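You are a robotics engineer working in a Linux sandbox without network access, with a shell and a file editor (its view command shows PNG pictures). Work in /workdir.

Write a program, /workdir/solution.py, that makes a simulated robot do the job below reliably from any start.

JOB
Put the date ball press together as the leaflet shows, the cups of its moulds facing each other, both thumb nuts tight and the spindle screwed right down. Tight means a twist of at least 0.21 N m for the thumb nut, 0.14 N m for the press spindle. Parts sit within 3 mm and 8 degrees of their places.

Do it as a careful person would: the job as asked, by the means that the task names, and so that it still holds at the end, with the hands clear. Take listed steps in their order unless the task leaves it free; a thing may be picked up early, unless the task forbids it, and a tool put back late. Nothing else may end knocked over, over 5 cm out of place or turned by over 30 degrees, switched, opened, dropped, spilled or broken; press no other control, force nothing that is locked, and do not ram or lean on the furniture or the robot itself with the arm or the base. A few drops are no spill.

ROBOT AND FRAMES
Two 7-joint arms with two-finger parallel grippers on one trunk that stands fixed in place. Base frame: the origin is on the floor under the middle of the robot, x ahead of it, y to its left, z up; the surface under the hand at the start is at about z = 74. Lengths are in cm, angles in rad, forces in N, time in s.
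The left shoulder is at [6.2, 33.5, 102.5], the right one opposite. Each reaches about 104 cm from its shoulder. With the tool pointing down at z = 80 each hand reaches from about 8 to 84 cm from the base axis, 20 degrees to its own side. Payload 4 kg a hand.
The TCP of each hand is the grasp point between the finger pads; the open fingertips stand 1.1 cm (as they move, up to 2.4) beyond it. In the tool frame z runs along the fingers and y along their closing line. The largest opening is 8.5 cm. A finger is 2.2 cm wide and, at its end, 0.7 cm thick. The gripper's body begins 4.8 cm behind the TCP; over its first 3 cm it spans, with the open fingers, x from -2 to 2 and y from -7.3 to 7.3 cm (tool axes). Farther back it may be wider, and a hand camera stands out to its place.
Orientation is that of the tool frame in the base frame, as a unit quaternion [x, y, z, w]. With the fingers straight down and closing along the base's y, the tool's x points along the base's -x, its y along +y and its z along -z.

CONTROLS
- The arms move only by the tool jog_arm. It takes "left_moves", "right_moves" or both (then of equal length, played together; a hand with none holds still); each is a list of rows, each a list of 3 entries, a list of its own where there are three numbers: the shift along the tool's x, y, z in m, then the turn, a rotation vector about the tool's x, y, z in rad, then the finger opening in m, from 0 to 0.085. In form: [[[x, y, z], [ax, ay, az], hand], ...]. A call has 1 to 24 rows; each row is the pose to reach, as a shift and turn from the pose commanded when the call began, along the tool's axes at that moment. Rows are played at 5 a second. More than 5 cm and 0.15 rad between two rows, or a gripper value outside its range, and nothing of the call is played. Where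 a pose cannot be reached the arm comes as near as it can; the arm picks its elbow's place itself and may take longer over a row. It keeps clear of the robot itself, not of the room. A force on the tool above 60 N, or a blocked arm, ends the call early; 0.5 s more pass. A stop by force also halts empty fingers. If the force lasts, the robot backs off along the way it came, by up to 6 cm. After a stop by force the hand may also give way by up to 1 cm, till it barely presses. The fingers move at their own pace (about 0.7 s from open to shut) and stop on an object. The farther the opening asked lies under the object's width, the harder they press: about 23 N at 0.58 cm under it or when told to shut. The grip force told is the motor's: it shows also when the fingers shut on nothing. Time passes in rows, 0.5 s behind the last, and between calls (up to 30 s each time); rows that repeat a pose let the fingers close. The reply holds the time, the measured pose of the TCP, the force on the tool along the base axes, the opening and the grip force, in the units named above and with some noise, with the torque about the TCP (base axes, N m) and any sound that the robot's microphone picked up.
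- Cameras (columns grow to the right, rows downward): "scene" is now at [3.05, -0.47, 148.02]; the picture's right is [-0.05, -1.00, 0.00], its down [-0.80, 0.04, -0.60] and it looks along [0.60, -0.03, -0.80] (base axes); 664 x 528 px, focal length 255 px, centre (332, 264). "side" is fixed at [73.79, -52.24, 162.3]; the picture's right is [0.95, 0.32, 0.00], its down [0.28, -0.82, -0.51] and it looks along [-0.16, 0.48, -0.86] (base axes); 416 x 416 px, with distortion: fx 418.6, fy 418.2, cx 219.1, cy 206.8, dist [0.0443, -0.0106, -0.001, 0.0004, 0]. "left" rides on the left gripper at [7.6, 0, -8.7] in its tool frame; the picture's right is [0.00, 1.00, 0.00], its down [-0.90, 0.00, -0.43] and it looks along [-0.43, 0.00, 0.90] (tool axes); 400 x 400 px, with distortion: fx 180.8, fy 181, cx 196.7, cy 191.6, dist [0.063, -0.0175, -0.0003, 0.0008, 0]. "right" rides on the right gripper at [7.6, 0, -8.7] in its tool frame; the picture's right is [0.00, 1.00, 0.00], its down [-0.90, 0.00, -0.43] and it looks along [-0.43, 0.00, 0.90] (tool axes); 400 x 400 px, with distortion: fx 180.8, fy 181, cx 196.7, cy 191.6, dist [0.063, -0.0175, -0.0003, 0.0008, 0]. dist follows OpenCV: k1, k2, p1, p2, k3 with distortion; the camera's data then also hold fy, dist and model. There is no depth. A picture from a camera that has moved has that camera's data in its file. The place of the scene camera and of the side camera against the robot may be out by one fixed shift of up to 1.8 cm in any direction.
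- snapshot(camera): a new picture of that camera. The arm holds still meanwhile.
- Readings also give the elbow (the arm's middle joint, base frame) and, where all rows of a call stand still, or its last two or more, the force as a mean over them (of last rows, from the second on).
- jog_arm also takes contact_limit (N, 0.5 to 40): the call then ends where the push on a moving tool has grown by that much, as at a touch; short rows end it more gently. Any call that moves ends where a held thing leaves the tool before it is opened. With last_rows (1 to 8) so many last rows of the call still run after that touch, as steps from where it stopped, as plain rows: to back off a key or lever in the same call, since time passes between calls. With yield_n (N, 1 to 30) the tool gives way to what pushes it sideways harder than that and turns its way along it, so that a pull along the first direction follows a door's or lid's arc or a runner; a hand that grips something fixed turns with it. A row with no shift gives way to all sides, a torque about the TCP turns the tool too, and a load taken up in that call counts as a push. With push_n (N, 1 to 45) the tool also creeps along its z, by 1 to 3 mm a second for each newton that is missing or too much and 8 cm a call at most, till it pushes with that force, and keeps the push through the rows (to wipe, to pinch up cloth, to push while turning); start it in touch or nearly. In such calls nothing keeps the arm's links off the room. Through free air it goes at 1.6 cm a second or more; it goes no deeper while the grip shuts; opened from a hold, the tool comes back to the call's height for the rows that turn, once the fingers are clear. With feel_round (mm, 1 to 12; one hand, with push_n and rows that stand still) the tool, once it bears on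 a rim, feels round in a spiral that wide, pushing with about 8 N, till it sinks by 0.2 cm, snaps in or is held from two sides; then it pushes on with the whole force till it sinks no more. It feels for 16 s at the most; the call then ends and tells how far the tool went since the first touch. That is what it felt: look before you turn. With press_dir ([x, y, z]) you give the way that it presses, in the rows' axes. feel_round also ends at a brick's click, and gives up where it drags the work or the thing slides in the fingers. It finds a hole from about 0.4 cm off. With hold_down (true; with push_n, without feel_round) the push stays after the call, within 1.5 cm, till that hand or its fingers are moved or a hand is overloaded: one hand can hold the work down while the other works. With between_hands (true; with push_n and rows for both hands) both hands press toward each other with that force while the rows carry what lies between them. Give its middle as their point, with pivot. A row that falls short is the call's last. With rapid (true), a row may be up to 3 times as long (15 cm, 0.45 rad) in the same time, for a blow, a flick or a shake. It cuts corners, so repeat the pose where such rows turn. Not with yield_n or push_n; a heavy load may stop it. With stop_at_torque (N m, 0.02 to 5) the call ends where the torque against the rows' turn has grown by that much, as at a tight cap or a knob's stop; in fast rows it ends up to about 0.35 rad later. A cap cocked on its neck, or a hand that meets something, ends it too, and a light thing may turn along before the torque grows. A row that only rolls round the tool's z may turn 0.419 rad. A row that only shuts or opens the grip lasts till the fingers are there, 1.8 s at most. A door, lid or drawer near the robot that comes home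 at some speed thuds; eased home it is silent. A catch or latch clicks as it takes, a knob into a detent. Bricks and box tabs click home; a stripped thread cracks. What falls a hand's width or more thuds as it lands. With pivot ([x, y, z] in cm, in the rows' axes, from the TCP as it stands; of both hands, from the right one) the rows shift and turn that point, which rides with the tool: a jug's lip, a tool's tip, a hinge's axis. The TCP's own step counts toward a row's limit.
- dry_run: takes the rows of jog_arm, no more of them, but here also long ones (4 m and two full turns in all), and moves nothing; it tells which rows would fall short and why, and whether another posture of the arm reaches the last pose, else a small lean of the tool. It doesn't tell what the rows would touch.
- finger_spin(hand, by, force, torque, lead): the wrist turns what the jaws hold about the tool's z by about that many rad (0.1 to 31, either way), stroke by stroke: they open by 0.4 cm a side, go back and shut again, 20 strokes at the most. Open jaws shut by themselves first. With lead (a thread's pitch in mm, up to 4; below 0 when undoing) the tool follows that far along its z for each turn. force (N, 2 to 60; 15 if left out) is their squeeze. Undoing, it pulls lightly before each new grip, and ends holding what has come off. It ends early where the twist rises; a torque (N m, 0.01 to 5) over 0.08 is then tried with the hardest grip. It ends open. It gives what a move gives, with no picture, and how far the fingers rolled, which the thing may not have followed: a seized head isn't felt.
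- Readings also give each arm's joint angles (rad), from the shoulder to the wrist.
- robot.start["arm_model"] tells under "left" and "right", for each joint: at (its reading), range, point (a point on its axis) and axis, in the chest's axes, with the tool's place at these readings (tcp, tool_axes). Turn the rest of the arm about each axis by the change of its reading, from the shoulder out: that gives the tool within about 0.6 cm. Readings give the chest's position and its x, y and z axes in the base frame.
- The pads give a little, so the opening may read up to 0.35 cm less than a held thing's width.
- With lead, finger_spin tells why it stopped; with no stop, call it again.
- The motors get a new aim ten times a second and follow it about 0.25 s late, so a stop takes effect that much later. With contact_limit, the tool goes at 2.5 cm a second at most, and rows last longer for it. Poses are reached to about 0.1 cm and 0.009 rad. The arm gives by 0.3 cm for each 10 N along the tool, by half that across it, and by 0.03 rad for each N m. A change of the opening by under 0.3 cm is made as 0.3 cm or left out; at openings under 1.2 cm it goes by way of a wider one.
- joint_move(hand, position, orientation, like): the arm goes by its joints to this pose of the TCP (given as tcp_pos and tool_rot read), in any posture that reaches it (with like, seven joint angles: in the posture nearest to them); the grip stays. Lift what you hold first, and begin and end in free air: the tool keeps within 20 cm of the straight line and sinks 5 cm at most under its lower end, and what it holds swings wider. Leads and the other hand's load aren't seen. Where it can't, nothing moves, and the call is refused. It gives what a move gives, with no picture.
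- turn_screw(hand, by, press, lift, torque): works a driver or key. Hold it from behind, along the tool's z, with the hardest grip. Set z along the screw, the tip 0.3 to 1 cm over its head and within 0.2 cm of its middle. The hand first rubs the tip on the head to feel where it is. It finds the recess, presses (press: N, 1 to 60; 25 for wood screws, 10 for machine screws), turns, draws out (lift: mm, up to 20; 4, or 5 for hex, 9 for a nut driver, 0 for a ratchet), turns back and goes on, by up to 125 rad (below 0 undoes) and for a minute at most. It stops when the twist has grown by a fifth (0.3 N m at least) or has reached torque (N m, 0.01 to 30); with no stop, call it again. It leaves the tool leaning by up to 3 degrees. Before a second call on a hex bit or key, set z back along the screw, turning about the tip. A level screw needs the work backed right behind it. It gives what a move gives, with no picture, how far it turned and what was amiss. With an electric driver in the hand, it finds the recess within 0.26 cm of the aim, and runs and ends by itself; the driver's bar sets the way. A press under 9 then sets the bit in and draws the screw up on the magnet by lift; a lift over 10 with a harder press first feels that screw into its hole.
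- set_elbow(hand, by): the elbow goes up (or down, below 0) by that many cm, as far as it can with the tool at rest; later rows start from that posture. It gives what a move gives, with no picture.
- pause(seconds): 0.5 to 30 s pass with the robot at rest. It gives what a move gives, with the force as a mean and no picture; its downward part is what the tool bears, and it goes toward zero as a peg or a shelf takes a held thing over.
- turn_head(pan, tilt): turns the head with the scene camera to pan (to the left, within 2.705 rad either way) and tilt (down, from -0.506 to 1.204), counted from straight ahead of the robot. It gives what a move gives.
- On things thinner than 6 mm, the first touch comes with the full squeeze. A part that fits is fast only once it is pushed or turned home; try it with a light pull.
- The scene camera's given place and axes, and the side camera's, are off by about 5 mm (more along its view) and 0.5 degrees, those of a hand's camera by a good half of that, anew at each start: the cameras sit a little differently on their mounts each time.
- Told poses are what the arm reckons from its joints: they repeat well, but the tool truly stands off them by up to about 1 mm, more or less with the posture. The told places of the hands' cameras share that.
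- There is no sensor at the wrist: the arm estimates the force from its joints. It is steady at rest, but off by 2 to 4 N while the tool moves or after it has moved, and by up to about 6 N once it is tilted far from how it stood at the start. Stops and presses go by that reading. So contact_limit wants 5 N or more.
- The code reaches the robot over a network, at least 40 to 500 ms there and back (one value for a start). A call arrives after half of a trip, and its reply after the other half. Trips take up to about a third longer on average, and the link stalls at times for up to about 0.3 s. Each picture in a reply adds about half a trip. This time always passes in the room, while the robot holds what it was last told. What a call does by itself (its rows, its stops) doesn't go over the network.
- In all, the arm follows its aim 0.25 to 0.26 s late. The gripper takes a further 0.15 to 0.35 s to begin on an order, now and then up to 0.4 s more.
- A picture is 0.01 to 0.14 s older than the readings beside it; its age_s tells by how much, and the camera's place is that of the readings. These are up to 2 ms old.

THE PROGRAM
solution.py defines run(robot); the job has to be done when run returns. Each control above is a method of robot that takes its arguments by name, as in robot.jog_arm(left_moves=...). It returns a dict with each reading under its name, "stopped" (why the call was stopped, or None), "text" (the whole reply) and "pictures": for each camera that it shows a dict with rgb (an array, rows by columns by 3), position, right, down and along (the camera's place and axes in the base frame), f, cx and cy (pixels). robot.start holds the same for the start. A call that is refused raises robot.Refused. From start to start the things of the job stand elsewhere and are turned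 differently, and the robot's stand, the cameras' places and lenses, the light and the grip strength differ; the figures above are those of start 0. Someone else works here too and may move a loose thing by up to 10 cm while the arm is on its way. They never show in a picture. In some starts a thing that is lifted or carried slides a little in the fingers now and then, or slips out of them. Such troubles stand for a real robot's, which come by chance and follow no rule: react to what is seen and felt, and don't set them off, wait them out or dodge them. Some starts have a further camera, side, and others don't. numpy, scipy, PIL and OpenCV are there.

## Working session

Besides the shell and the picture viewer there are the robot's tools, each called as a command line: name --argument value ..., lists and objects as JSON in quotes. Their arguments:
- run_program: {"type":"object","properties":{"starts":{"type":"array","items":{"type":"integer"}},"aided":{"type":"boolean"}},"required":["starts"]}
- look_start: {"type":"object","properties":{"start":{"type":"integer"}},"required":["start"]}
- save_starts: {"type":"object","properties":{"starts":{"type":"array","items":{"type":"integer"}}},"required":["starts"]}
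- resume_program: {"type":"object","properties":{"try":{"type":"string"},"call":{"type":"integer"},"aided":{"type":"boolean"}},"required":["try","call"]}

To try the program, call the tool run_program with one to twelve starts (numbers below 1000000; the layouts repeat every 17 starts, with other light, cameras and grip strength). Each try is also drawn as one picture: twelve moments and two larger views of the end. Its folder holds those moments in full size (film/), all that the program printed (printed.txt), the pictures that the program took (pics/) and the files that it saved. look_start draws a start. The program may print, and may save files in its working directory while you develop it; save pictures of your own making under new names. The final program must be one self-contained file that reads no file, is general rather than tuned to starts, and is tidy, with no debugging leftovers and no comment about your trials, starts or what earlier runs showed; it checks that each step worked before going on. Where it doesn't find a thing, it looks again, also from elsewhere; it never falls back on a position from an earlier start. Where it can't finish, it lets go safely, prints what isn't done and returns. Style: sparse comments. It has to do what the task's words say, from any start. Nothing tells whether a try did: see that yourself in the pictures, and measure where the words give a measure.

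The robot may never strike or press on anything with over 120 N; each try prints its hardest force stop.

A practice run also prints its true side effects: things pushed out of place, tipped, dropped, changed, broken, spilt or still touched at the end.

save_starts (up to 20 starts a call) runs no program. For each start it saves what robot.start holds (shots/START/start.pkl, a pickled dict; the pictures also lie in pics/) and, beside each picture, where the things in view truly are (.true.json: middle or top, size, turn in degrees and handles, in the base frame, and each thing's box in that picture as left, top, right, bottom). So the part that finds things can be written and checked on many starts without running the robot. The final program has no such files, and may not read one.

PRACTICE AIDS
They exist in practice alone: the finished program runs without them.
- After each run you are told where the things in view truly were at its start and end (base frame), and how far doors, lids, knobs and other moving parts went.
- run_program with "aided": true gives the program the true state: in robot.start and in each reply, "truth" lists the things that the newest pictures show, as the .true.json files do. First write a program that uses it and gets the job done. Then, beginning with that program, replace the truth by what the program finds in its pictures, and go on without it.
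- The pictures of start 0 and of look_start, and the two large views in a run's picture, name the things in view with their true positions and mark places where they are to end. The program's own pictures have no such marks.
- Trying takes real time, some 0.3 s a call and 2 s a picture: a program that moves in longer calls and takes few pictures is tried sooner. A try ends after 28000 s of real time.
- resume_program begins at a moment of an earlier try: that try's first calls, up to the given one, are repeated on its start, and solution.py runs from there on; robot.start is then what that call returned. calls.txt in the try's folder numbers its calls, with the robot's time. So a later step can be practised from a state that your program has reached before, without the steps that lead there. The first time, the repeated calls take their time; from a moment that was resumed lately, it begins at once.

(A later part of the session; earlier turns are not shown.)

```bash
cd /workdir; cat dev/src/e_*.py
```

```text
# ---------------------------------------------------------------- the arms

def flipped(q, first):
    """The same arm pose with three successive joints in their other solution."""
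    q = np.array(q)
    q[first:first + 3] = q[first] + np.pi, -q[first + 1], q[first + 2] + np.pi
    return q


class Chain:
    """Kinematics of one arm."""

    def __init__(self, model, chest):
        self.zero = np.array(model["at"])
        self.low, self.high = np.array(model["range"]).T
        self.points = chest(model["point"])
        self.axes = unit(np.array(model["axis"]) @ chest.R.T)
        self.tool = chest @ Pose(model["tcp"], Rotation.from_matrix(np.array(model["tool_axes"]).T).as_matrix())
        self.shoulder = self.points[1]
        self.hand_length = np.linalg.norm(self.points[5] - self.tool.p)
        self.span = np.linalg.norm(self.points[3] - self.shoulder) + np.linalg.norm(self.points[5] - self.points[3])

    def forward(self, q):
        """The tool's pose and the joints' points and axes."""
        turns = turn(self.axes * (q - self.zero)[:, None])
        R, p, points, axes = np.eye(3), np.zeros(3), [], []
        for point, axis, M in zip(self.points, self.axes, turns):
            points.append(R @ point + p)
            axes.append(R @ axis)
            R = R @ M
            p = points[-1] - R @ point
        return Pose(p, R) @ self.tool, np.array(points), np.array(axes)

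    def solve(self, pose, q, free=(0, 1, 2, 3, 4, 5, 6)):
        q, free, weight = np.array(q, float), list(free), np.array([1, 1, 1, 30, 30, 30]) / 30
        for _ in range(40):
            tool, points, axes = self.forward(q)
            error = tool.step_to(pose) * weight
            if np.abs(error).max() < 1e-3:
                return q
            J = (np.c_[np.cross(axes, tool.p - points), axes] * weight).T[:, free]
            step = J.T @ np.linalg.solve(J @ J.T + 1e-4 * np.eye(6), error)
            q[free] += step / max(1.0, np.abs(step).max() / 0.5)
        return None

    def margin(self, q):
        return float(np.minimum(q - self.low, self.high - q).min())

    def in_reach(self, pose):
        return 27 < np.linalg.norm(pose.p - pose.axis * self.hand_length - self.shoulder) < self.span - 0.9

    def follow(self, q, poses):
        """The least room that the joints keep while the tool goes straight through the poses."""
        room, at = self.margin(q), self.forward(q)[0]
        for pose in poses:
            step = at.step_to(pose)
            n = int(max(np.linalg.norm(step[:3]) / 6, np.linalg.norm(step[3:]) / 0.4)) + 1
            for i in range(1, n + 1):
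                q = self.solve(at.nudged(step * i / n), q)
                if q is None:
                    return -1.0
                room = min(room, self.margin(q))
            at = pose
        return room

    def postures(self, poses, near, least):
        """Joint angles with the elbow up for the first pose from which the others can be reached, best first."""
        if not all(map(self.in_reach, poses)):
            return []
        wrist = poses[0].p - poses[0].axis * self.hand_length - self.shoulder
        swing = np.arctan2(wrist[1], wrist[0]) * self.axes[0, 2]
        found = []
        for swivel in (-0.6, -1.1, -0.1):
            q = self.solve(poses[0], [swing + 0.3, 0.7, swivel, 1.4, 0.4, 1.0, near[6]], (0, 1, 3, 4, 5, 6))
            if q is None or q[1] < 0:
                continue
            variants = [q, flipped(q, 4)]
            if near[1] < 0:
                variants += [flipped(v, 0) for v in variants]
            for v in variants:
                v = (v + np.pi) % (2 * np.pi) - np.pi
                room = self.follow(v, poses[1:]) if self.margin(v) > least and abs(v[4]) < 2.3 else 0.0
                if room > least:
                    merit = min(room, 0.35) * 8 - abs(swivel + 0.6) - 0.2 * np.abs(v - near).sum() - 5 * (v[1] < 0)
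                    found.append((merit, room, v))
            if near[1] > 0 and any(f[1] > 0.35 for f in found):
                break
        return [f[2] for f in sorted(found, key=lambda f: -f[0])]


class Link:
    """Passes calls to the robot and keeps the latest readings."""

    def __init__(self, robot):
        self.robot, self.readings = robot, dict(robot.start)

    def __call__(self, control, **arguments):
        try:
            reply = getattr(self.robot, control)(**arguments)
        except self.robot.Refused as refusal:
            raise OutOfReach(f"{control} was refused: {refusal}") from refusal
        self.readings.update(reply)
        return reply


CRUISE = 93.0


class Arm:
    def __init__(self, link, side, scene):
        self.link, self.side, self.scene, self.sign = link, side, scene, 1 if side == "left" else -1
        chest = Pose(link.readings["chest position"], np.array(link.readings["chest axes"]).T)
        self.chain, self.camera = Chain(link.readings["arm_model"][side], chest), Camera()
        self.opening = 8.5
        self.load, self.can_mount, self.held_gap = None, False, 0.0
        self.taken, self.hold, self.hung, self.sightings = Pose(), Pose(), UP, []

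    def reading(self, name):
        return self.link.readings[f"{self.side}_{name}"]

    @property
    def pose(self):
        return Pose(self.reading("tcp_pos"), Rotation.from_quat(self.reading("tool_rot")).as_matrix())

    @property
    def gap(self):
        return self.reading("finger_gap")

    @property
    def joints(self):
        return np.array(self.reading("joint angles"))

    @property
    def carried(self):
        return self.pose @ self.hold

    def body(self, pose):
        solids = hand_solids(round(max(self.gap, self.opening), 1))
        return moved(np.vstack([solids, moved(self.load.shape.solids, self.hold)]) if self.load else solids, pose)

    def lowest(self, pose):
        return corners(self.body(pose))[:, 2].min()

    def act(self, control, **arguments):
        """Makes a call and notices if the load has got away."""
        reply = self.link(control, **arguments)
        if self.load and self.opening == 0 and ("left the tool" in (reply["stopped"] or "") or self.gap < 0.5 * self.held_gap):
            thing = self.let_go()
            thing.pose, thing.upset = thing.resting(thing.pose.p, thing.pose.R, TABLE), True
            raise Trouble(f"the {thing.kind} slipped out of the fingers")
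        return reply

    def jog(self, shifts, **options):
        """Plays shifts and turns, given along the base axes."""
        R = self.pose.R
        rows = [[(s[:3] @ R / 100).tolist(), (s[3:] @ R).tolist(), self.opening / 100] for s in np.asarray(shifts, float)]
        return self.act("jog_arm", **{f"{self.side}_moves": rows}, **options)

    def stand(self, rows=2, **options):
        return self.jog(np.zeros((rows, 6)), **options)

    def glide(self, goal, stride=3.5, limit=None):
        """Goes straight to a pose; with a limit (N) it stops at a touch, and tells so."""
        step = self.pose.step_to(goal)
        n = int(max(np.linalg.norm(step[:3]) / stride, np.linalg.norm(step[3:]) / 0.13)) + 1
        if n > 22:
            return self.glide(self.pose.nudged(step * 21 / n), stride, limit) or self.glide(goal, stride, limit)
        shares = np.minimum(np.arange(1, n + 3) / n, 1)
        stopped = self.jog(shares[:, None] * step, **({"contact_limit": limit} if limit else {}))["stopped"]
        if stopped and not limit:
            raise Trouble(f"the {self.side} arm was stopped: {stopped}")
        rest = self.pose.step_to(goal)
        if not stopped and (np.linalg.norm(rest[:3]) > 1.5 or np.linalg.norm(rest[3:]) > 0.1):
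            raise OutOfReach(f"the {self.side} arm fell short")
        return bool(stopped)

    def adjust(self, goal):
        for _ in range(3):
            if np.abs(self.pose.step_to(goal) * [1, 1, 0.3, 8, 8, 8]).max() > 0.04:
                self.glide(goal, 1.0)

    def lower(self, distance):
        return self.glide(self.pose + -distance * UP, 0.2, limit=6)

    def feel_round(self, radius, push):
        self.stand(4, push_n=push, feel_round=radius, press_dir=(-self.pose.R[2]).tolist())

    def way_up(self, pose, margin=0.0):
        """Poses that lead from this one to where the hand and its load pass over everything."""
        rise = max(CRUISE + margin - self.lowest(pose), 0)
        straight = max((h for h in np.linspace(0, rise, 9) if self.chain.in_reach(pose + (h + 1) * UP)), default=0)
        top, inward = pose + rise * UP, unit((self.chain.shoulder - pose.p) * [1, 1, 0])
        for _ in range(25):
            if top.p[0] > 70 - 2 * margin or not self.chain.in_reach(top + 3 * UP) and top.p[0] > 40:
                top += inward
        return [pose + straight * UP, top]

    def is_clear(self, goal):
        start = self.pose
        step = start.step_to(goal)
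        n = int(np.linalg.norm(step[:3]) / 2 + np.linalg.norm(step[3:]) / 0.15) + 2
        rooms = [min(self.scene.room(self.body(start.nudged(step * share)))) for share in np.linspace(0, 1, n)]
        return min(rooms) > min(2.0, rooms[0] - 0.1, rooms[-1] - 0.1)

    def follow(self, route):
        for pose, after in zip(route, route[1:] + [None]):
            if after is None or self.pose.distance(pose) > 0.5 < pose.distance(after):
                self.glide(pose)

    def swing(self, q, splits=2):
        """Goes by the joints to a posture; a way that would sag too much is made in two, with a raised middle."""
        goal = self.chain.forward(q)[0]
        try:
            stopped = self.act("joint_move", hand=self.side, position=goal.p.tolist(), like=q.tolist(),
                               orientation=Rotation.from_matrix(goal.R).as_quat().tolist())["stopped"]
        except OutOfReach:
            half = self.chain.forward((self.joints + q) / 2)[0]
            middle = self.chain.solve(half + max(CRUISE + 6 - self.lowest(half), 0) * UP, (self.joints + q) / 2)
            if middle is None or not splits:
                raise
            self.swing(middle, splits - 1)
            return self.swing(q, splits - 1)
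        if stopped:
            raise Trouble(f"the {self.side} arm was stopped: {stopped}")

    def way_over(self, goal):
        return self.way_up(self.pose) + self.way_up(goal)[::-1] + [goal]

    def travel(self, goal, *then):
        """Goes through free air to a pose, in a posture from which the later poses can be reached."""
        for route in ([goal], self.way_over(goal)) if self.is_clear(goal) else (self.way_over(goal),):
            if self.joints[1] > 0 and self.chain.follow(self.joints, route + list(then)) > 0.15:
                with suppress(OutOfReach):
                    return self.follow(route)
                break
        top, *down = self.way_up(goal, 4.0)[::-1] + [goal]
        postures = self.chain.postures([top, *down, *then], self.joints, 0.07)
        with suppress(OutOfReach):
            self.follow(self.way_up(self.pose, 4.0))
        for q in postures[:3] if self.lowest(self.pose) > CRUISE - 3 else ():
            with suppress(OutOfReach):
                self.swing(q)
                return self.follow(down)
        raise OutOfReach(f"the {self.side} arm finds no way there")

    def can_glide(self, goal, *then):
        """Whether the poses can be reached without a change of posture."""
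        return self.joints[1] > 0 and self.chain.follow(self.joints, self.way_over(goal) + list(then)) > 0.25

    def can_go(self, goal, *then):
        return bool(self.chain.postures(self.way_up(goal, 4.0)[::-1] + [goal, *then], self.joints, 0.15))

    def park(self):
        spot = Pose([36, 42 * self.sign, 102], pointing_down(rad(60) * self.sign))
        if self.pose.distance(spot) > 3:
            self.travel(spot)

    def open(self, opening):
        if abs(opening - self.opening) > 0.05:
            self.opening = opening
            self.stand(1)

    def shut(self):
        self.opening = 0.0
        self.stand(3)
        return self.gap

    def take(self, thing, grasp):
        """Notes that the fingers have the thing, which the pads have centred and squared."""
        grip = grasp.grip
        frame = self.pose.inverse @ thing.pose @ grip.frame
        normal = Y - frame.axis * frame.axis[1] if grip.is_round else frame.R[:, 1] * np.sign(frame.R[1, 1])
        frame = Pose(frame.p * [1, 0, 1], turn_between(normal, Y) @ frame.R)
        self.load, self.can_mount, self.held_gap = thing, grasp.direct, self.gap
        self.taken = self.hold = frame if thing.kind == "spring" else frame @ grip.frame.inverse
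        self.hung, self.sightings = -self.pose.R[2] * [1, 0, 1], []
        self.scene.things.remove(thing)

    def let_go(self):
        thing, self.load = self.load, None
        thing.pose = self.carried
        self.scene.things.append(thing)
        return thing

    def look(self):
        """A picture; with a load, its pose in the hand is measured anew."""
        view = View(self.link("snapshot", camera=self.side)["pictures"][self.side], self.camera, self.pose, self.gap)
        if self.load:
            self.measure_hold(view)
            view.hand = np.vstack([view.hand, grown(moved(self.load.shape.solids, self.carried), 0.25)])
        return view

    def measure_hold(self, view):
        tool, kind, taken = view.tool, self.load.kind, self.taken
        ray = unit((taken.p - tool.inverse(view.eye.p)) * [1, 0, 1])
        across = np.cross(Y, ray)
        if kind in PLATES:
            turns = [tipped(pitch) @ taken.R for pitch in range(-10, 11, 4)]
            shifts = grid(steps(-0.3, 0.3, 0.15), [0], np.arange(-0.2, 1.3, 0.2))
            stiffness = trust([0.2, 0.03, 0.05, 0.002, 0.1, 0.004], tool.R)
        else:
            turns = spun(np.eye(3), 0, 60 if kind == "spindle" else 1, 10)
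            turns, shifts = [taken.R @ R for R in turns], steps(-0.8, 0.8, 0.06)[:, None] * across
            stiffness = trust([0.5, 0.05, 0.002, 0.002, 0.002, 0.002], tool.R @ np.c_[across, Y, ray])
        guesses = [tool @ Pose(taken.p, R) for R in turns]
        quality, pose = settle(self.load.outline, guesses, shifts @ tool.R.T, [view], NOTHING, stiffness)[0]
        self.sightings = self.sightings[-2:] + [(quality, tool.inverse @ pose)]
        if kind in PLATES:
            self.hold = max(enumerate(self.sightings), key=lambda s: s[1][0] + 0.15 * s[0])[1][1]
        else:
            # One view shows only the shift across its ray; a part slides the way it has been hanging.
            shift = np.median([(hold.p - taken.p) @ across for _, hold in self.sightings])
            down = max(self.hung, -tool.R[2] * [1, 0, 1], key=lambda way: shift * way @ across)
            has_slid = abs(shift) > 0.22 and np.sign(shift) * down @ across > 0.35
            self.hold = taken + (down * shift / (down @ across) if has_slid else 0)
        if abs(self.gap - self.held_gap) > 0.35 or max(quality for quality, _ in self.sightings) < 0.15:
            self.can_mount = False

    def yaw_over(self, point):
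        """The hand's easiest yaw over a point."""
        away = point - self.chain.shoulder
        return np.arctan2(away[1], away[0]) + self.sign * 0.4

    def aim_at(self, target, distance, sideways=0.0, yaw=None, pitch=0.0):
        """Goes where the camera has the target in the free half of its picture, and looks."""
        easy = self.yaw_over(target)
        yaw = easy if yaw is None else yaw
        options = grid([0, 2, 4, 7, 11], range(0, 51, 10), [0, 0.5, 1] if yaw != easy else [0])
        for farther, lean, swing in sorted(options, key=lambda option: option @ [1, 1 / 6, 12]):
            R = pointing_down(yaw + swing * (easy - yaw), pitch - rad(lean))
            pose = Pose(target - R @ (np.array([7.6, sideways, -8.7]) + unit([-0.22, 0, 1]) * (distance + farther)), R)
            if self.chain.in_reach(pose + 2 * UP) and min(self.scene.room(self.body(pose))) > 2.5 and self.can_go(pose):
                self.travel(pose)
                return self.look()
        raise OutOfReach(f"the {self.side} camera cannot be brought there")
```

```bash
cd /workdir; sed -n 1,240p dev/src/g_*.py
```

```text
# ---------------------------------------------------------------- the job

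# In the leaflet's order: each part, with its place along the base and its height when put on.
STEPS = (("lower mould", 0, 2.9), ("spring", POST, 5.2), ("spring", -POST, 5.2), ("upper mould", 0, 7.5),
         ("bar", 0, 10.4), ("nut", POST, 12.95), ("nut", -POST, 12.95), ("spindle", 0, 15.9))
# Pitch (mm), the twist to run down to (N m), and the height when tight.
THREADS = {"nut": (1.25, 0.27, 12.15), "spindle": (1.5, 0.2, 14.9)}
SURVEY = ((48, 34, 20, 0), (67, 38, 20, -8), (66, 18, 0, -8), (50, 10, 0, 0))
ORBIT = ((0, 0, 0, 26), (10, 15, 5, 24), (60, 12, 5, 24), (90, -12, 0, 24),
         (120, 0, -5, 28), (180, 12, 0, 24), (180, -12, -5, 26), (240, 0, 5, 26))
NEAR = 54
TRIES = 12


def trail(pose, post, goal):
    """The poses that the base takes as one post is drawn to the goal."""
    back, poses = unit((pose.p - post) * [1, 1, 0]), []
    for head, after in zip(np.linspace(post, goal, 13), np.linspace(post, goal, 13)[1:]):
        back = unit(head + 14 * back - after)
        poses.append(level(*(after + POST * back)[:2], TABLE, np.arctan2(back[1], back[0])))
    return poses


class Job:
    def __init__(self, robot):
        self.link, self.scene = Link(robot), Scene()
        self.arms = [Arm(self.link, side, self.scene) for side in ("left", "right")]
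        self.active, self.done = self.arms[0], 0

    @property
    def press(self):
        return self.scene.all("base")[0]

    def other(self, arm):
        return self.arms[arm is self.arms[0]]

    def use(self, arm):
        self.other(arm).park()
        self.active = arm
        return arm

    def arm_for(self, point):
        return self.use(min(self.arms, key=lambda arm: (arm.load is not None, -arm.sign * point[1])))

    def retry(self, action, *arguments):
        for attempt in range(TRIES):
            try:
                return action(*arguments)
            except Trouble as trouble:
                print(f"trying again: {trouble}")
                if attempt == TRIES - 1:
                    raise

    # ------------------------------------------------ looking

    def survey(self, variant=0):
        views = []
        for arm in (arm for arm in self.arms if not arm.load):
            self.use(arm).open(8.5)
            for x, y, yaw, pitch in np.array(SURVEY) + [(0, 0, 0, 0), (-10, -4, 25, 0), (0, 10, 40, -4)][variant % 3]:
                arm.travel(Pose([x, y * arm.sign, 101], pointing_down(rad(yaw) * arm.sign, rad(pitch))))
                views.append(arm.look())
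        return views

    def examine(self, thing, strictness=1.0):
        """Looks closely at where a thing should be; gives the arm that has seen it, or None."""
        for swing in (0, 1.2):
            target = thing.points.mean(0)
            arm = self.arm_for(target)
            arm.open(8.5)
            distance, yaw, spread = 18 if thing.kind in SMALL else 24, arm.yaw_over(target) + swing * arm.sign, 6
            on_edge = thing.is_on_edge
            if on_edge:
                yaw, spread = yaw + wrapped(thing.pose.yaw - yaw - arm.sign) + arm.sign, 14
            try:
                views = [arm.aim_at(target, distance, sideways, yaw) for sideways in (-spread, spread)]
            except OutOfReach:
                break
            self.scene.refresh(views, thing)
            finds = [self.scene.fit(thing, thing.pose, views)] + self.scene.search(thing, views, round_about(target, 13))
            quality, pose = max(((q * thing.credit(pose), pose) for q, pose in finds), key=lambda find: find[0])
            if quality > strictness * CONVINCING[thing.kind]:
                thing.pose, was = pose, thing.pose
                if pose.distance(was) < 4 and on_edge >= thing.is_on_edge:
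                    return arm
            elif quality < 0.5 * CONVINCING[thing.kind]:
                break
        return None

    def follow_up(self, thing, views, region, strictness=1.0):
        for thing.pose in self.scene.suspects(thing, views, region):
            arm = self.examine(thing, strictness)
            if arm:
                return arm
        return None

    def look_round(self, thing):
        place, views = thing.pose.p, []
        arm = self.arm_for(place)
        for sideways, swing in (-7, -0.6), (7, 0), (0, 1.2):
            with suppress(OutOfReach):
                views.append(arm.aim_at(place, 30, sideways, arm.yaw_over(place) + arm.sign * swing))
        return views and self.follow_up(thing, views, round_about(place, 22))

    def find(self, thing):
        """Looks for a thing where it was, then round there, then over the whole table."""
        last = thing.pose
        arm = self.examine(thing) or self.look_round(thing)
        for variant in range(3):
            if not arm:
                thing.upset = True
                arm = self.follow_up(thing, self.survey(variant), WHOLE_TABLE, 1 - 0.15 * variant)
        if not arm:
            thing.pose = last
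            raise Lost(f"the {thing.kind} is not to be found")
        if thing.kind == "base" and thing.pose.R[:, 0] @ last.R[:, 0] < 0:
            thing.pose = thing.pose @ level(0, 0, 0, np.pi)
        return arm

    def look_again(self, arm, thing):
        """Checks from the hand's own place that a thing is still where it was seen."""
        quality, thing.pose = settle(thing.outline, [thing.pose], square(0.6, 0.1), [arm.look()], self.scene.cover(thing),
                                     trust([0.5, 0.5, 0.03, 0.02, 0.02, 0.05]))[0]
        if quality < max(0.7 * CONVINCING[thing.kind], 0.3):
            raise Trouble(f"the {thing.kind} is no longer where it was")

    # ------------------------------------------------ getting ready

    def draw_near(self):
        """Draws the base by a post to where both hands can work on it from straight above."""
        press = self.press
        self.find(press)
        while press.pose.p[0] > NEAR:
            others = np.vstack([thing.points for thing in self.scene.others(press)])

            def merit(goal):
                gaps = [distances(others, moved(press.shape.solids, pose)).min() for pose in trail(press.pose, near_post(), goal)]
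                return min(*gaps, 3) + min(gaps[-1], 7) / 2 - abs(goal[1]) / 10

            def near_post():
                return min(press.pose([[POST, 0, 8.3], [-POST, 0, 8.3]]), key=lambda post: post[0])

            goal = max((np.array([40, y, TABLE + 8.3]) for y in range(-12, 13, 2)), key=merit)
            arm, way = self.arm_for(near_post()), near_post() - goal
            R = pointing_down(np.arctan2(way[1], way[0]) + arm.sign * np.pi / 2)
            arm.open(4.5)
            arm.travel(Pose(near_post(), R).back(11), Pose(near_post(), R), Pose(goal, R))
            self.look_again(arm, press)
            self.close_on(arm, Pose(near_post(), R), 1.2, "post")
            try:
                arm.glide(Pose(goal, R), 1.5)
            finally:
                press.pose = trail(press.pose, near_post(), arm.pose.p * [1, 1, 0] + goal[2] * UP)[-1]
                self.withdraw(arm, 4.5, 10)
            self.find(press)

    def calibrate(self):
        press = self.press
        for arm in self.arms:
            self.use(arm).open(8.5)
            views = [arm.aim_at(press.pose.p + 6 * UP, distance, sideways, rad(yaw) * arm.sign, rad(pitch))
                     for yaw, pitch, sideways, distance in ORBIT]
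            cover = self.scene.cover(press)
            press.pose = calibrate(press.shape, self.scene.fit(press, press.pose, views)[1], views, cover)
            if min(agreement(press.shape, press.pose, [view], cover) for view in views) < 0.2:
                arm.camera.mount = Pose()
                raise Trouble("the views of the base do not agree")

    def get_ready(self):
        self.scene.take_stock(self.survey())
        self.draw_near()
        self.calibrate()
        self.scene.take_stock(self.survey())

    # ------------------------------------------------ handling

    def withdraw(self, arm, opening, distance=BACK):
        if arm.load:
            arm.let_go()
        arm.open(min(opening, 8.5))
        arm.glide(arm.pose.back(distance), 2.0)

    def close_on(self, arm, tool, width, name):
        opening, start = arm.opening, tool.back((tool.p - arm.pose.p) @ tool.axis)
        arm.adjust(start)
        arm.glide(tool.back(2.0), 1.0, limit=7) or arm.glide(tool, 0.25, limit=7)
        if (tool.p - arm.pose.p) @ tool.axis > 0.45:
            arm.glide(start, 1.5)
            raise Trouble(f"the fingers met something on their way to the {name}")
        if abs(arm.shut() - width) > 0.45:
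            gap = arm.gap
            self.withdraw(arm, opening)
            raise Trouble(f"the fingers closed to {gap:.1f} cm on the {name}")

    def slide_free(self, arm, thing):
        """Drags a hemmed-in thing a little way under the fingertips."""
        for tool, way in ways_to_drag(arm, thing):
            if arm.can_go(tool.back(BACK), tool, tool + DRAG * way):
                arm.open(DRAG_GAP)
                arm.travel(tool.back(BACK), tool, tool + DRAG * way)
                arm.glide(tool.back(1.5), 1.5, limit=7)
                if arm.lower(2.2):
                    arm.jog(np.outer(np.linspace(0, DRAG, 16), [*way, 0, 0, 0]), push_n=7)
                    thing.pose, thing.upset = thing.pose + DRAG / 2 * way, True
                return self.withdraw(arm, DRAG_GAP)

    def fetch(self, thing, arm=None):
        """Picks a thing up, if possible in a grasp fit for mounting it; gives the arm that has it."""
        arm = arm or self.find(thing)
        grasp = choose_grasp(arm, thing)
        if not (grasp and grasp.direct):
            second = choose_grasp(self.other(arm), thing)
            if second and (not grasp or second.cost < grasp.cost - 1):
                arm, grasp = self.use(self.other(arm)), second
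        if not grasp:
            self.slide_free(arm, thing)
            raise Trouble(f"the fingers had no room to take the {thing.kind}")
        relative = thing.pose.inverse @ grasp.tool
        arm.open(grasp.opening)
        arm.travel(grasp.tool.back(BACK), grasp.tool)
        thing.failed_grasps.append(grasp.tool)
        self.look_again(arm, thing)
        self.close_on(arm, thing.pose @ relative, grasp.grip.width, thing.kind)
        thing.failed_grasps.clear()
        arm.take(thing, grasp)
        start = arm.pose
        if arm.glide(start + 1.5 * UP, 0.3, limit=12):
            arm.glide(start, 0.5, limit=12)
            self.withdraw(arm, grasp.opening)
            raise Trouble(f"the {thing.kind} does not come away")
        arm.glide(arm.way_up(arm.pose)[0], 2.0)
        arm.look()
        return arm

    def turn_over(self, giver):
        """Passes a plate to the other hand, which takes it from the opposite side; gives that arm."""
        taker, plate, width = self.other(giver), giver.load, giver.held_gap
        for arm in taker, giver:
```

```bash
cd /workdir; sed -n 241,470p dev/src/g_*.py; cat dev/harness.py; cat dev/build.sh dev/sum.sh dev/show.sh
```

```text
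            meeting = Pose([48, 0, 108], pointing_down(arm.sign * np.pi / 2, np.pi / 2))
            arm.travel(meeting.back(14), meeting)
        giver.glide(meeting, 2.0)
        giver.look()
        carried = giver.carried
        R = turn_between(-meeting.axis, carried.axis * -np.sign(carried.axis @ meeting.axis)) @ tipped(180, UP) @ meeting.R
        tool = Pose(carried.p + R @ [3.3, 0, 0.9 - tip_length(width)], R)
        taker.open(width + 2.4)
        taker.glide(tool.back(BACK), 2.0)
        self.close_on(taker, tool, width, plate.kind)
        self.withdraw(giver, width + 2.4, 12)
        taker.take(plate, Grasp(0.0, tool, GRIPS[plate.kind][0], False))
        return self.use(taker)

    def set_down(self, arm):
        """Lays the load on a free part of the table, as nearly at rest as the hand can lean."""
        thing, solids, options = arm.load, self.scene.solids(), []
        at_rest = rad(SPINDLE_AT_REST) * (thing.kind == "spindle")
        for yaw in range(0, 360, 30):
            R = pointing_down(rad(yaw))
            axis = R @ arm.hold.axis
            about = np.cross(axis, UP) if abs(axis[2]) < 0.99 else R[:, 1]
            R = turn(unit(about) * np.clip(angle(axis, UP) - at_rest, -rad(50), rad(50))) @ R
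            for x, y in grid(range(41, 57, 5), range(10, 53, 6)):
                tool = Pose([x, y * arm.sign, 0], R)
                tool += (TABLE - arm.lowest(tool)) * UP
                free = distances(corners(arm.body(tool)), solids).min()
                options.append((min(free, 5) - tool.distance(arm.pose) / 30 - angle(R[:, 0], arm.pose.R[:, 0]) / 2, tool))
        tools = [tool for _, tool in sorted(options, key=lambda option: -option[0])]
        for is_possible, count in (arm.can_glide, 50), (arm.can_go, len(tools)):
            for tool in tools[:count]:
                if self.scene.room(arm.body(tool))[1] > 1.5 and is_possible(tool + 3 * UP, tool):
                    arm.travel(tool + 3 * UP, tool)
                    arm.lower(3.6)
                    thing.upset = True
                    return self.withdraw(arm, arm.gap + 2)
        raise Trouble(f"there is no room to lay the {thing.kind} down")

    # ------------------------------------------------ mounting

    def seating(self, arm, R, place):
        """The pose of the tool, turned least from R, that has the load at its place."""
        seat = self.press.pose @ place
        R = turn_between(R @ arm.hold.axis, UP) @ R
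        if arm.load.kind in PLATES:
            R = turn(wrapped(seat.yaw - Pose(R=R @ arm.hold.R).yaw) * UP) @ R
        return Pose(seat.p - R @ arm.hold.p, R)

    def way_in(self, arm, place):
        """The best poses for mounting the load: two to look from, one over its place, and where it is let go."""
        options, hand, is_plate = [], hand_solids(round(arm.gap + 1.2, 1)), arm.load.kind in PLATES
        rise = (STUD_TOP + arm.load.shape.depth(np.eye(3)) + 0.8 - place.p[2]) * UP
        for yaw in range(0, 360, 180 if is_plate else 20):
            tool = self.seating(arm, pointing_down(self.press.pose.yaw + rad(yaw)), place)
            for short in (0, 0.4, 0.8, 1.2) if arm.load.kind == "spring" else (0,):
                room = min(self.scene.room(moved(hand, tool + short * UP)))
                if room > 0.25:
                    options.append((short - min(room, 1.5) / 2 + angle(tool.R[:, 1], arm.pose.R[:, 1]) / 3, tool, short))
                    break
        for is_possible in (arm.can_glide, arm.can_go):
            for _, tool, short in sorted(options, key=lambda option: option[0]):
                aside = tool.R[:, 1] * (9 if is_plate else 4)
                poses = [tool + shift for shift in (rise + aside + 1.5 * UP, rise - aside + 1.5 * UP, rise, short * UP)]
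                if is_possible(*poses):
                    return poses, rise, short * UP
        arm.can_mount = False
        raise Trouble(f"the {arm.load.kind} cannot be brought to its place in this grasp")

    def mount(self, arm, place):
        kind, press, views = arm.load.kind, self.press, []
        poses, rise, short = self.way_in(arm, place)
        for k in range(3):
            arm.travel(*poses[k:])
            views.append(arm.look())
        if not arm.can_mount:
            raise Trouble(f"the {kind} has shifted in the fingers")
        quality, pose = self.scene.fit(press, press.pose, views)
        if quality < CONVINCING["base"]:
            self.find(press)
            raise Trouble("the press is no longer where it was")
        press.pose = pose
        tool = self.seating(arm, arm.pose.R, place)
        arm.adjust(tool + rise)
        is_on = self.start_thread(arm, tool) if kind in THREADS else self.push_home(arm, tool + short)
        if not is_on and not arm.glide(arm.pose + (tool.p + rise - arm.pose.p)[2] * UP, 0.3, limit=10):
            arm.look()
            raise Trouble(f"the {kind} did not go on")
        self.withdraw(arm, arm.gap + 1.2, 3)

    def push_home(self, arm, tool):
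        """Lowers the load, and feels for the way on wherever it comes to bear too early."""
        def height():
            return arm.pose.p[2] - tool.p[2]

        is_spring = arm.load.kind == "spring"
        for _ in range(3):
            bears = arm.lower(height() + (0 if is_spring else 0.7))
            before = height()
            if before > 0.5:
                arm.feel_round(3, 8)
            if not 0.5 < height() < before - 0.2:
                break
        return (bears or is_spring) and height() < 0.5 and np.linalg.norm((arm.pose.p - tool.p)[:2]) < 0.7

    def start_thread(self, arm, tool):
        """Sets the load onto its thread, which has taken it once it withstands a light pull."""
        for radius in (2, 3, 5):
            if not arm.lower(arm.pose.p[2] - tool.p[2] + 0.8):
                return False
            arm.feel_round(radius, 13)
            bearing = arm.pose
            if abs(arm.gap - arm.held_gap) > 0.35:
                return False
            if arm.glide(bearing + 0.9 * UP, 0.1, limit=6) and arm.pose.distance(bearing) < 0.25:
                arm.glide(bearing, 0.2, limit=6)
                return True
            arm.adjust(tool + 1.2 * UP)
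        return False

    def look_at_press(self, part, place):
        """Two close views of a place on the press, whose pose they correct."""
        for _ in range(2):
            arm, press, seat = self.active, self.press, self.press.pose @ place
            arm.open(8.5)
            views = [arm.aim_at(seat.p, 24 if part.kind in PLATES else 18, sideways, arm.sign * 1.1, rad(-20)) for sideways in (-5, 5)]
            cover = np.vstack([self.scene.cover(press, part), grown(moved(part.shape.solids, seat), -0.1)])
            quality, pose = settle(press.shape, [press.pose], square(1, 0.15), views, cover, LEVEL)[0]
            if quality > CONVINCING["base"]:
                press.pose = pose
                return views
            self.find(press)
        raise Trouble("the press is not seen clearly")

    def height_on_press(self, part, place):
        """Looks for a part on its post or in its hole; gives how far over its place it sits, or None."""
        views = self.look_at_press(part, place)
        seat = self.press.pose @ place
        spins = (0, 0.26, 0.52, 0.78) if part.kind == "spindle" else (0,)
        shifts = grid([0], [0], np.arange(-0.4, STUD_TOP + 2 - place.p[2] + 4 * (part.kind == "spindle"), 0.1))
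        guesses = [seat @ level(0, 0, 0, spin) for spin in spins]
        quality, pose = settle(part.outline, guesses, shifts, views, self.scene.cover(part), trust([0.1, 0.1, 0.5, 0.05, 0.05, 0.1]))[0]
        if quality < 0.42:
            return None
        part.pose = pose
        return pose.p[2] - seat.p[2]

    def screw_down(self, arm, part):
        pitch, twist, _ = THREADS[part.kind]
        grip = GRIPS[part.kind][0]
        tool = Pose(part.pose.p + (tip_length(grip.width) - grip.reaches[0]) * UP, pointing_down(arm.yaw_over(part.pose.p) + arm.sign))
        arm.open(grip.width + 1.6)
        arm.travel(tool.back(BACK), tool)
        self.close_on(arm, tool, grip.width, part.kind)
        rolled, reply = 0.0, {"stopped": None}
        try:
            while rolled < 52 and not reply["stopped"]:
                reply = arm.act("finger_spin", hand=arm.side, by=min(31, 53 - rolled), force=15, torque=twist, lead=pitch)
                rolled += max(abs(reply["fingers rolled"]), 1)
            if reply["stopped"]:
                arm.act("finger_spin", hand=arm.side, by=1.0, force=15, torque=1.5 * twist, lead=pitch)
        finally:
            self.withdraw(arm, grip.width + 1.6, 4)
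        return "twist" in (reply["stopped"] or "")

    def add(self, part, place):
        """One go at a step, from wherever the last one has left the part."""
        holder = next((arm for arm in self.arms if arm.load), None)
        if holder and holder.can_mount:
            try:
                self.mount(self.use(holder), place)
            finally:
                holder.can_mount = False
        else:
            if holder:
                is_upside_down = part.kind in PLATES and holder.hold.axis[2] > 0.5
                self.set_down(self.turn_over(holder) if is_upside_down else self.use(holder))
            near = np.linalg.norm((part.pose.p - self.press.pose(place.p))[:2]) < 3
            height = self.height_on_press(part, place) if near else None
            if height is None or height > 0.7:
                holder = self.fetch(part, None if height is None else self.active)
                if not holder.can_mount:
                    raise Trouble(f"the {part.kind} has to be laid down for a better grasp")
                self.mount(holder, place)
        height = self.height_on_press(part, place)
        if height is None or height > 0.7:
            raise Trouble(f"the {part.kind} is not seen at its place")
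        if part.kind in THREADS:
            tight = self.screw_down(self.active, part)
            place = level(*place.p[:2], THREADS[part.kind][2])
            height = self.height_on_press(part, place)
            if not tight or height is None or height > 0.35:
                raise Trouble(f"the {part.kind} is not screwed down")
        self.scene.things.remove(part)
        self.press.shape = Shape().add(self.press.shape, Pose()).add(part.shape, place)

    def next_part(self, kind):
        parts = [arm.load for arm in self.arms if arm.load] or self.scene.all(kind)
        if not parts:
            parts = [Thing(kind, level(60, 0, TABLE))]
            self.scene.things += parts
        return min(parts, key=lambda thing: thing.pose.p[0])

    def work(self):
        self.retry(self.get_ready)
        for kind, x, z in STEPS[self.done:]:
            self.retry(self.add, self.next_part(kind), level(x, 0, z))
            self.done += 1
            print(f"the {kind} is in place")

    def stand_clear(self):
        for arm in sorted(self.arms, key=lambda arm: arm.sign * arm.pose.p[1]):
            try:
                if arm.load:
                    self.set_down(arm)
                arm.park()
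                arm.open(8.5)
            except Trouble as trouble:
                print(trouble)


def run(robot):
    job = Job(robot)
    try:
        job.work()
    except (Trouble, Lost) as trouble:
        print(f"giving up: {trouble}; not done: {', '.join(kind for kind, _, _ in STEPS[job.done:])}")
    finally:
        job.stand_clear()


# ================================================================ dev harness
import pickle as _pickle, time as _time
np.set_printoptions(precision=2, suppress=True, linewidth=200)
_KIND={'press base':'base','lower mould':'lower mould','upper mould':'upper mould','bridge bar':'bar','coil spring':'spring','thumb nut':'nut','press spindle':'spindle','peg board':'peg board','mould board':'mould board','leaflet':'leaflet'}
_CENTRE={'base':[0,0,6.15],'upper mould':[0,0,.15],'bar':[0,0,.5],'nut':[0,0,-.25],'spindle':[0,0,-2.6],'peg board':[0,0,1.6],'mould board':[0,0,.5],'leaflet':[9.65,0,13.25]}
_S=dict(truth=[],calls=0,t=0.0,job=None,views=0,t0=_time.time())
_log=open('log.txt','w'); _vf=open('views.pkl','wb')
def _say(*a): print('%4d %6.1f'%(_S['calls'],_S['t']),*a,file=_log,flush=True)
def _err(kind,pose):
    c=pose(_CENTRE.get(kind,[0,0,0])); T=[o for o in _S['truth'] if _KIND.get(o['name'])==kind]
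    if not T: return '%s %s t%.0f'%(kind,c,np.degrees(pose.tilt))
    o=min(T,key=lambda o:np.linalg.norm(c-o['centre'])); out='%s %s err %s t%.0f/%d'%(kind,c,c-o['centre'],np.degrees(pose.tilt),o['tilt'])
    if kind in PLATES+('base',): out+=' dyaw %.1f'%((np.degrees(pose.yaw)-o['yaw']+90)%180-90)
    return out
def _wrap(owner,name,after,before=None):
    get=(lambda:owner[name]) if isinstance(owner,dict) else (lambda:getattr(owner,name)); f=get()
    def g(*a,**k):
        if before: before(*a,**k)
        r=f(*a,**k)
        if after: after(r,*a,**k)
        return r
    owner.__setitem__(name,g) if isinstance(owner,dict) else setattr(owner,name,g)
def _called(r,link,control,**k):
    _S['calls']+=1; _S['t']=r.get('time',_S['t'])
    if r.get('truth'): _S['truth']=r['truth']
    s=k.get('hand') or ('left' if 'left_moves' in k else 'right')
    if control=='finger_spin' or 'feel_round' in k or r.get('stopped'):
        extra=[l for l in r['text'].split('\n') if 'since the first' in l or 'rolled' in l]
        _say('   ',control,s,'feel' if 'feel_round' in k else '',np.array(r.get(s+'_tcp_pos',0)),'F',r.get(s+'_ft_force'),'gap',r.get(s+'_finger_gap'),extra,(r.get('stopped') or '').split(';')[0][-60:])
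    for l in r['text'].split('\n'):
        if any(w in l for w in('sound','thud','crack','click','heard')): _say('    SOUND',l)
    if control=='joint_move': _say('    joint_move',s,np.array(k['position']))
_wrap(Link,'__call__',_called)
def _looked(v,arm):
    _S['views']+=1; J=_S['job']
    p=dict(arm.link.readings['pictures'][arm.side]); p['rgb']=cv2.imencode('.png',np.asarray(p['rgb']))[1]
    _pickle.dump(dict(call=_S['calls'],side=arm.side,pic=p,tool=(v.tool.p,v.tool.R),gap=arm.gap,mount=(arm.camera.mount.p,arm.camera.mount.R),truth=_S['truth'],done=J.done,
        load=arm.load and (arm.load.kind,arm.hold.p,arm.hold.R),taken=(arm.taken.p,arm.taken.R),hung=arm.hung,things=[(t.kind,t.pose.p,t.pose.R,t.upset) for t in arm.scene.things]),_vf); _vf.flush()
_wrap(Arm,'look',_looked)
_settle=settle
def settle(*a,**k):
    r=_settle(*a,**k); _S['q']=r[0][0] if r else 0; return r
_wrap(Arm,'measure_hold',lambda r,arm,v:_say('  hold q%.2f'%_S['q'],arm.hold.p,'pitch %.1f'%np.degrees(angle(arm.hold.axis,-UP)),_err(arm.load.kind,arm.carried)))
_wrap(Arm,'take',lambda r,arm,thing,grip:_say('  took gap',arm.gap,'force',arm.reading('gripper_force'),arm.hold.p,'pitch %.1f'%np.degrees(angle(arm.hold.axis,-UP))))
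_wrap(Scene,'take_stock',lambda r,sc,v:_say('stock',' '.join('%s(%.0f,%.0f)'%(t.kind[:3],*t.pose.p[:2]) for t in sc.things)))
_wrap(Scene,'search',lambda r,sc,thing,views,region,count=1,floor=0:len(views)<4 and _say('  search',[('%.2f'%q,_err(thing.kind,p)) for q,p in r[:1]]))
_wrap(Job,'examine',lambda r,j,t,*a:_say(' examine',r and r.side,_err(t.kind,t.pose)))
_wrap(Job,'look_again',lambda r,j,a,t:_say(' again q%.2f'%_S['q'],_err(t.kind,t.pose)))
_wrap(Job,'calibrate',lambda r,j:_say('calibrated',_err('base',j.press.pose)))
_wrap(Job,'way_in',lambda r,j,a,p:_say(' way_in yaw %.0f lean %.0f short %.1f'%(np.degrees(r[0][0].yaw)+180,np.degrees(angle(r[0][0].axis,-UP)),r[2][2])))
_wrap(Job,'push_home',lambda r,j,a,tool:_say(' pushed',r,a.pose.p-tool.p),lambda j,a,tool:_say(' push_home',_err('base',j.press.pose),'off',a.pose.p-tool.p))
_wrap(Job,'height_on_press',lambda r,j,part,place:_say(' height',r if r is None else round(r,2),'q%.2f'%_S['q'],_err(part.kind,part.pose)))
_wrap(Job,'start_thread',lambda r,j,a,tool:_say(' threaded',r,a.pose.p-tool.p),lambda j,a,tool:_say(' start_thread',_err('base',j.press.pose),'off',a.pose.p-tool.p))
_wrap(Job,'look_at_press',lambda r,j,part,place:_say('  press q%.2f'%_S['q'],_err('base',j.press.pose)))
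_wrap(Job,'set_down',None,lambda j,a:_say(' set_down'))
_wrap(Job,'add',None,lambda j,part,place:_say('ADD',part.kind,place.p,'cpu %.0f real %.0f'%(_time.process_time(),_time.time()-_S['t0'])))
_wrap(Job,'__init__',lambda r,j,robot:_S.update(job=j))
_wrap(globals(),'choose_grasp',lambda g,arm,t:_say(' no grasp',arm.side) if not g else _say(' grasp',arm.side,'cost %.2f'%g.cost,'direct' if g.direct else 'RELAY','w',g.grip.width,'open %.1f'%g.opening,'lean %.0f yaw %.0f'%(np.degrees(angle(g.tool.axis,-UP)),np.degrees(g.tool.yaw)+180),'room',np.array(arm.scene.room(moved(hand_solids(round(g.opening,1)),g.tool),t))))
_init=Trouble.__init__
def _trouble(self,*a): _init(self,*a); _say('TROUBLE' if type(self) is Trouble else 'TROUBLE reach:',*a,'(q%.2f)'%_S.get('q',0))
Trouble.__init__=_trouble
import traceback as _tb, os as _os
def print(*a,**k):
    if 'file' in k: k['file'].write(' '.join(map(str,a))+'\n'); k['file'].flush()
    else: _log.write('PRINT '+' '.join(map(str,a))+'\n'); _log.flush()
def _dump(j):
    th=lambda t:(t.kind,t.pose.p,t.pose.R,t.upset)
    _pickle.dump(dict(calls=_S['calls'],readings={k:v for k,v in j.link.readings.items() if k!='pictures'},things=[th(t) for t in j.scene.things],done=j.done,active=j.arms.index(j.active),
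        arms=[dict(mount=(a.camera.mount.p,a.camera.mount.R),opening=a.opening,load=a.load and th(a.load),hold=a.hold and (a.hold.p,a.hold.R),held_gap=a.held_gap,taken=(a.taken.p,a.taken.R),hung=a.hung,can=a.can_mount) for a in j.arms]),open('state_%d.pkl'%_S['calls'],'wb'))
_wrap(Job,'add',None,lambda j,*a:_dump(j)); _wrap(Job,'mount',None,lambda j,*a:(_dump(j),_say(' mount')))
_run=run
def run(robot):
    if 'arm_model' not in robot.start or robot.start.get('time',0)>0:
        st=_pickle.load(open(open('/workdir/dev/resume.txt').read().strip(),'rb')); _S['calls']=st['calls']
        robot.start={**st['readings'],**robot.start}
        def mk(t):
            o=Thing(t[0],Pose(t[1],t[2])); o.upset=t[3]; return o
        def restore(r,j,robot):
            j.scene.things=[mk(t) for t in st['things']]; j.done=st['done']; j.active=j.arms[st['active']]
            for a,d in zip(j.arms,st['arms']):
                a.camera.mount=Pose(*d['mount']); a.opening=d['opening']; a.held_gap=d['held_gap']; a.hung=d.get('hung',UP); a.can_mount=d.get('can',True); a.taken=Pose(*d.get('taken',d['hold'] or ())); a.load=d['load'] and mk(d['load']); a.hold=d['hold'] and Pose(*d['hold'])
            for kind,x,z in STEPS[:j.done]: j.press.shape=Shape().add(j.press.shape,Pose()).add(SHAPES[kind],level(x,0,THREADS[kind][2] if kind in THREADS else z))
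        _wrap(Job,'__init__',restore); Job.get_ready=lambda j:None
    try: _run(robot)
    except Exception: _log.write(_tb.format_exc()); _log.flush(); __builtins__['print']('CRASH') if isinstance(__builtins__,dict) else __builtins__.print('CRASH')
    _say('END done',_S['job'].done,'cpu %.0f real %.0f'%(_time.process_time(),_time.time()-_S['t0']))

# ---- practice only: let parts fall on their way, to exercise the recovery
_MODE=open('/workdir/dev/mode.txt').read().split() if _os.path.exists('/workdir/dev/mode.txt') else []
if _MODE[:1]==['drop']:
    _rng=np.random.default_rng(int(_time.time()*1e3)%2**31); _D=dict(step=-1,left=None)
    def _took(r,arm,thing,grasp):
        J=_S['job']
        if _D['step']!=J.done:
            _D['step']=J.done; _D['left']=_rng.uniform(5,60) if _rng.random()<float(_MODE[1]) else None
    _wrap(Arm,'take',_took); _glide=Arm.glide
    def _dropping(arm,goal,stride=3.5,limit=None):
        if arm.load and _D['left'] is not None and not limit:
            d=arm.pose.distance(goal)
            if d>_D['left']:
                s=_D['left']/d; _D['left']=None; _glide(arm,arm.pose.nudged(arm.pose.step_to(goal)*s),stride)
                thing=arm.let_go(); arm.open(min(arm.gap+2,8.5)); arm.stand(2)
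                _say('DROP',thing.kind,thing.pose.p)
                thing.pose,thing.upset=thing.resting(thing.pose.p,thing.pose.R,TABLE),True
                raise Trouble('dropped on purpose')
            _D['left']-=d
        return _glide(arm,goal,stride,limit)
    Arm.glide=_dropping
    _wrap(Job,'push_home',None,lambda *a:_D.update(left=None)); _wrap(Job,'start_thread',None,lambda *a:_D.update(left=None))
if _MODE[:1]==['flip']:
    _rng=np.random.default_rng(int(_time.time()*1e3)%2**31)
    class _Held(Exception): pass
    def _mount(j,arm,place):
        arm.look(); _say('HELD',_err(arm.load.kind,arm.carried)); raise _Held()
    def _hold(j,thing):
        try: j.retry(j.add,thing,level(0,0,2.9))
        except _Held: pass
        arm=next(a for a in j.arms if a.load); arm.can_mount=False; return arm
    def _work(j):
        j.retry(j.get_ready)
        for kind in [PLATES[k] for k in (0,2,1)]:
            thing=j.scene.all(kind)[0]; how=_rng.choice(['over','edge']); arm=_hold(j,thing); _say('SCENARIO',kind,how)
            try:
                if how=='over':
                    arm=j.turn_over(arm); true=arm.hold; arm.hold=true@Pose(R=tipped(180,X)); j.set_down(arm)
                else:
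                    R=pointing_down(arm.sign*.2)@tipped(-arm.sign*85,X)@turn(_rng.integers(2)*np.pi*UP); R=tipped(-arm.sign*85,X)@pointing_down(arm.sign*(.1+_rng.integers(2)*3))
                    tool=Pose([42,22*arm.sign,0],R); tool+=(TABLE+.6-arm.lowest(tool))*UP
                    arm.travel(tool+4*UP,tool); arm.glide(tool,1.0); arm.let_go(); arm.open(arm.gap+.6); arm.glide(arm.pose.back(8),3.0); thing.upset=True
            except Trouble: _say('SCENARIO FAILED')
            j.set_down(_hold(j,thing))
    Job.mount=_mount; Job.work=_work; Job.height_on_press=lambda *a:None
    _wrap(Job,'turn_over',lambda r,j,a:_say(' turned over, gap',r.gap,'F',r.reading('ft_force')))
#!/bin/bash
cd /workdir; cat dev/src/[a-g]_*.py > solution.py
for extra in "$@"; do cat dev/$extra.py >> solution.py; done
cd tmp; python3 -c "exec(open('/workdir/solution.py').read())" && wc -l ../solution.py
#!/bin/bash
# sum.sh RUN : one block per start, troubles and steps only
for r in /workdir/runs/$1_start*; do echo "== $(basename $r): $(grep -E 'END|Error' $r/log.txt | sed -E 's/ +/ /g' | tr '\n' ' ')"
awk '/ ADD /{k=$4" "$5; sub(/ \[.*/,"",k)} /TROUBLE/{c=$1; $1=$2=$3=""; print "  " c " [" k "]" $0} /^PRINT giving/{print}' $r/log.txt | sed -E 's/ +/ /g' | cut -c1-130 | head -${N:-14}; done
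#!/bin/bash
# show.sh run_folder [from_call] [to_call]
awk -v a=${2:-0} -v b=${3:-99999} '$1+0>0{c=$1} c>=a&&c<=b' /workdir/runs/$1/log.txt | grep -v -E "joint_move (left|right) \[|  search|^PRINT" | sed -E 's/ +/ /g; s/\[ /[/g; s/ \]/]/g; s/hand\): the force on the tool changed by as much as was asked/touch/' | cut -c1-${W:-170}
```

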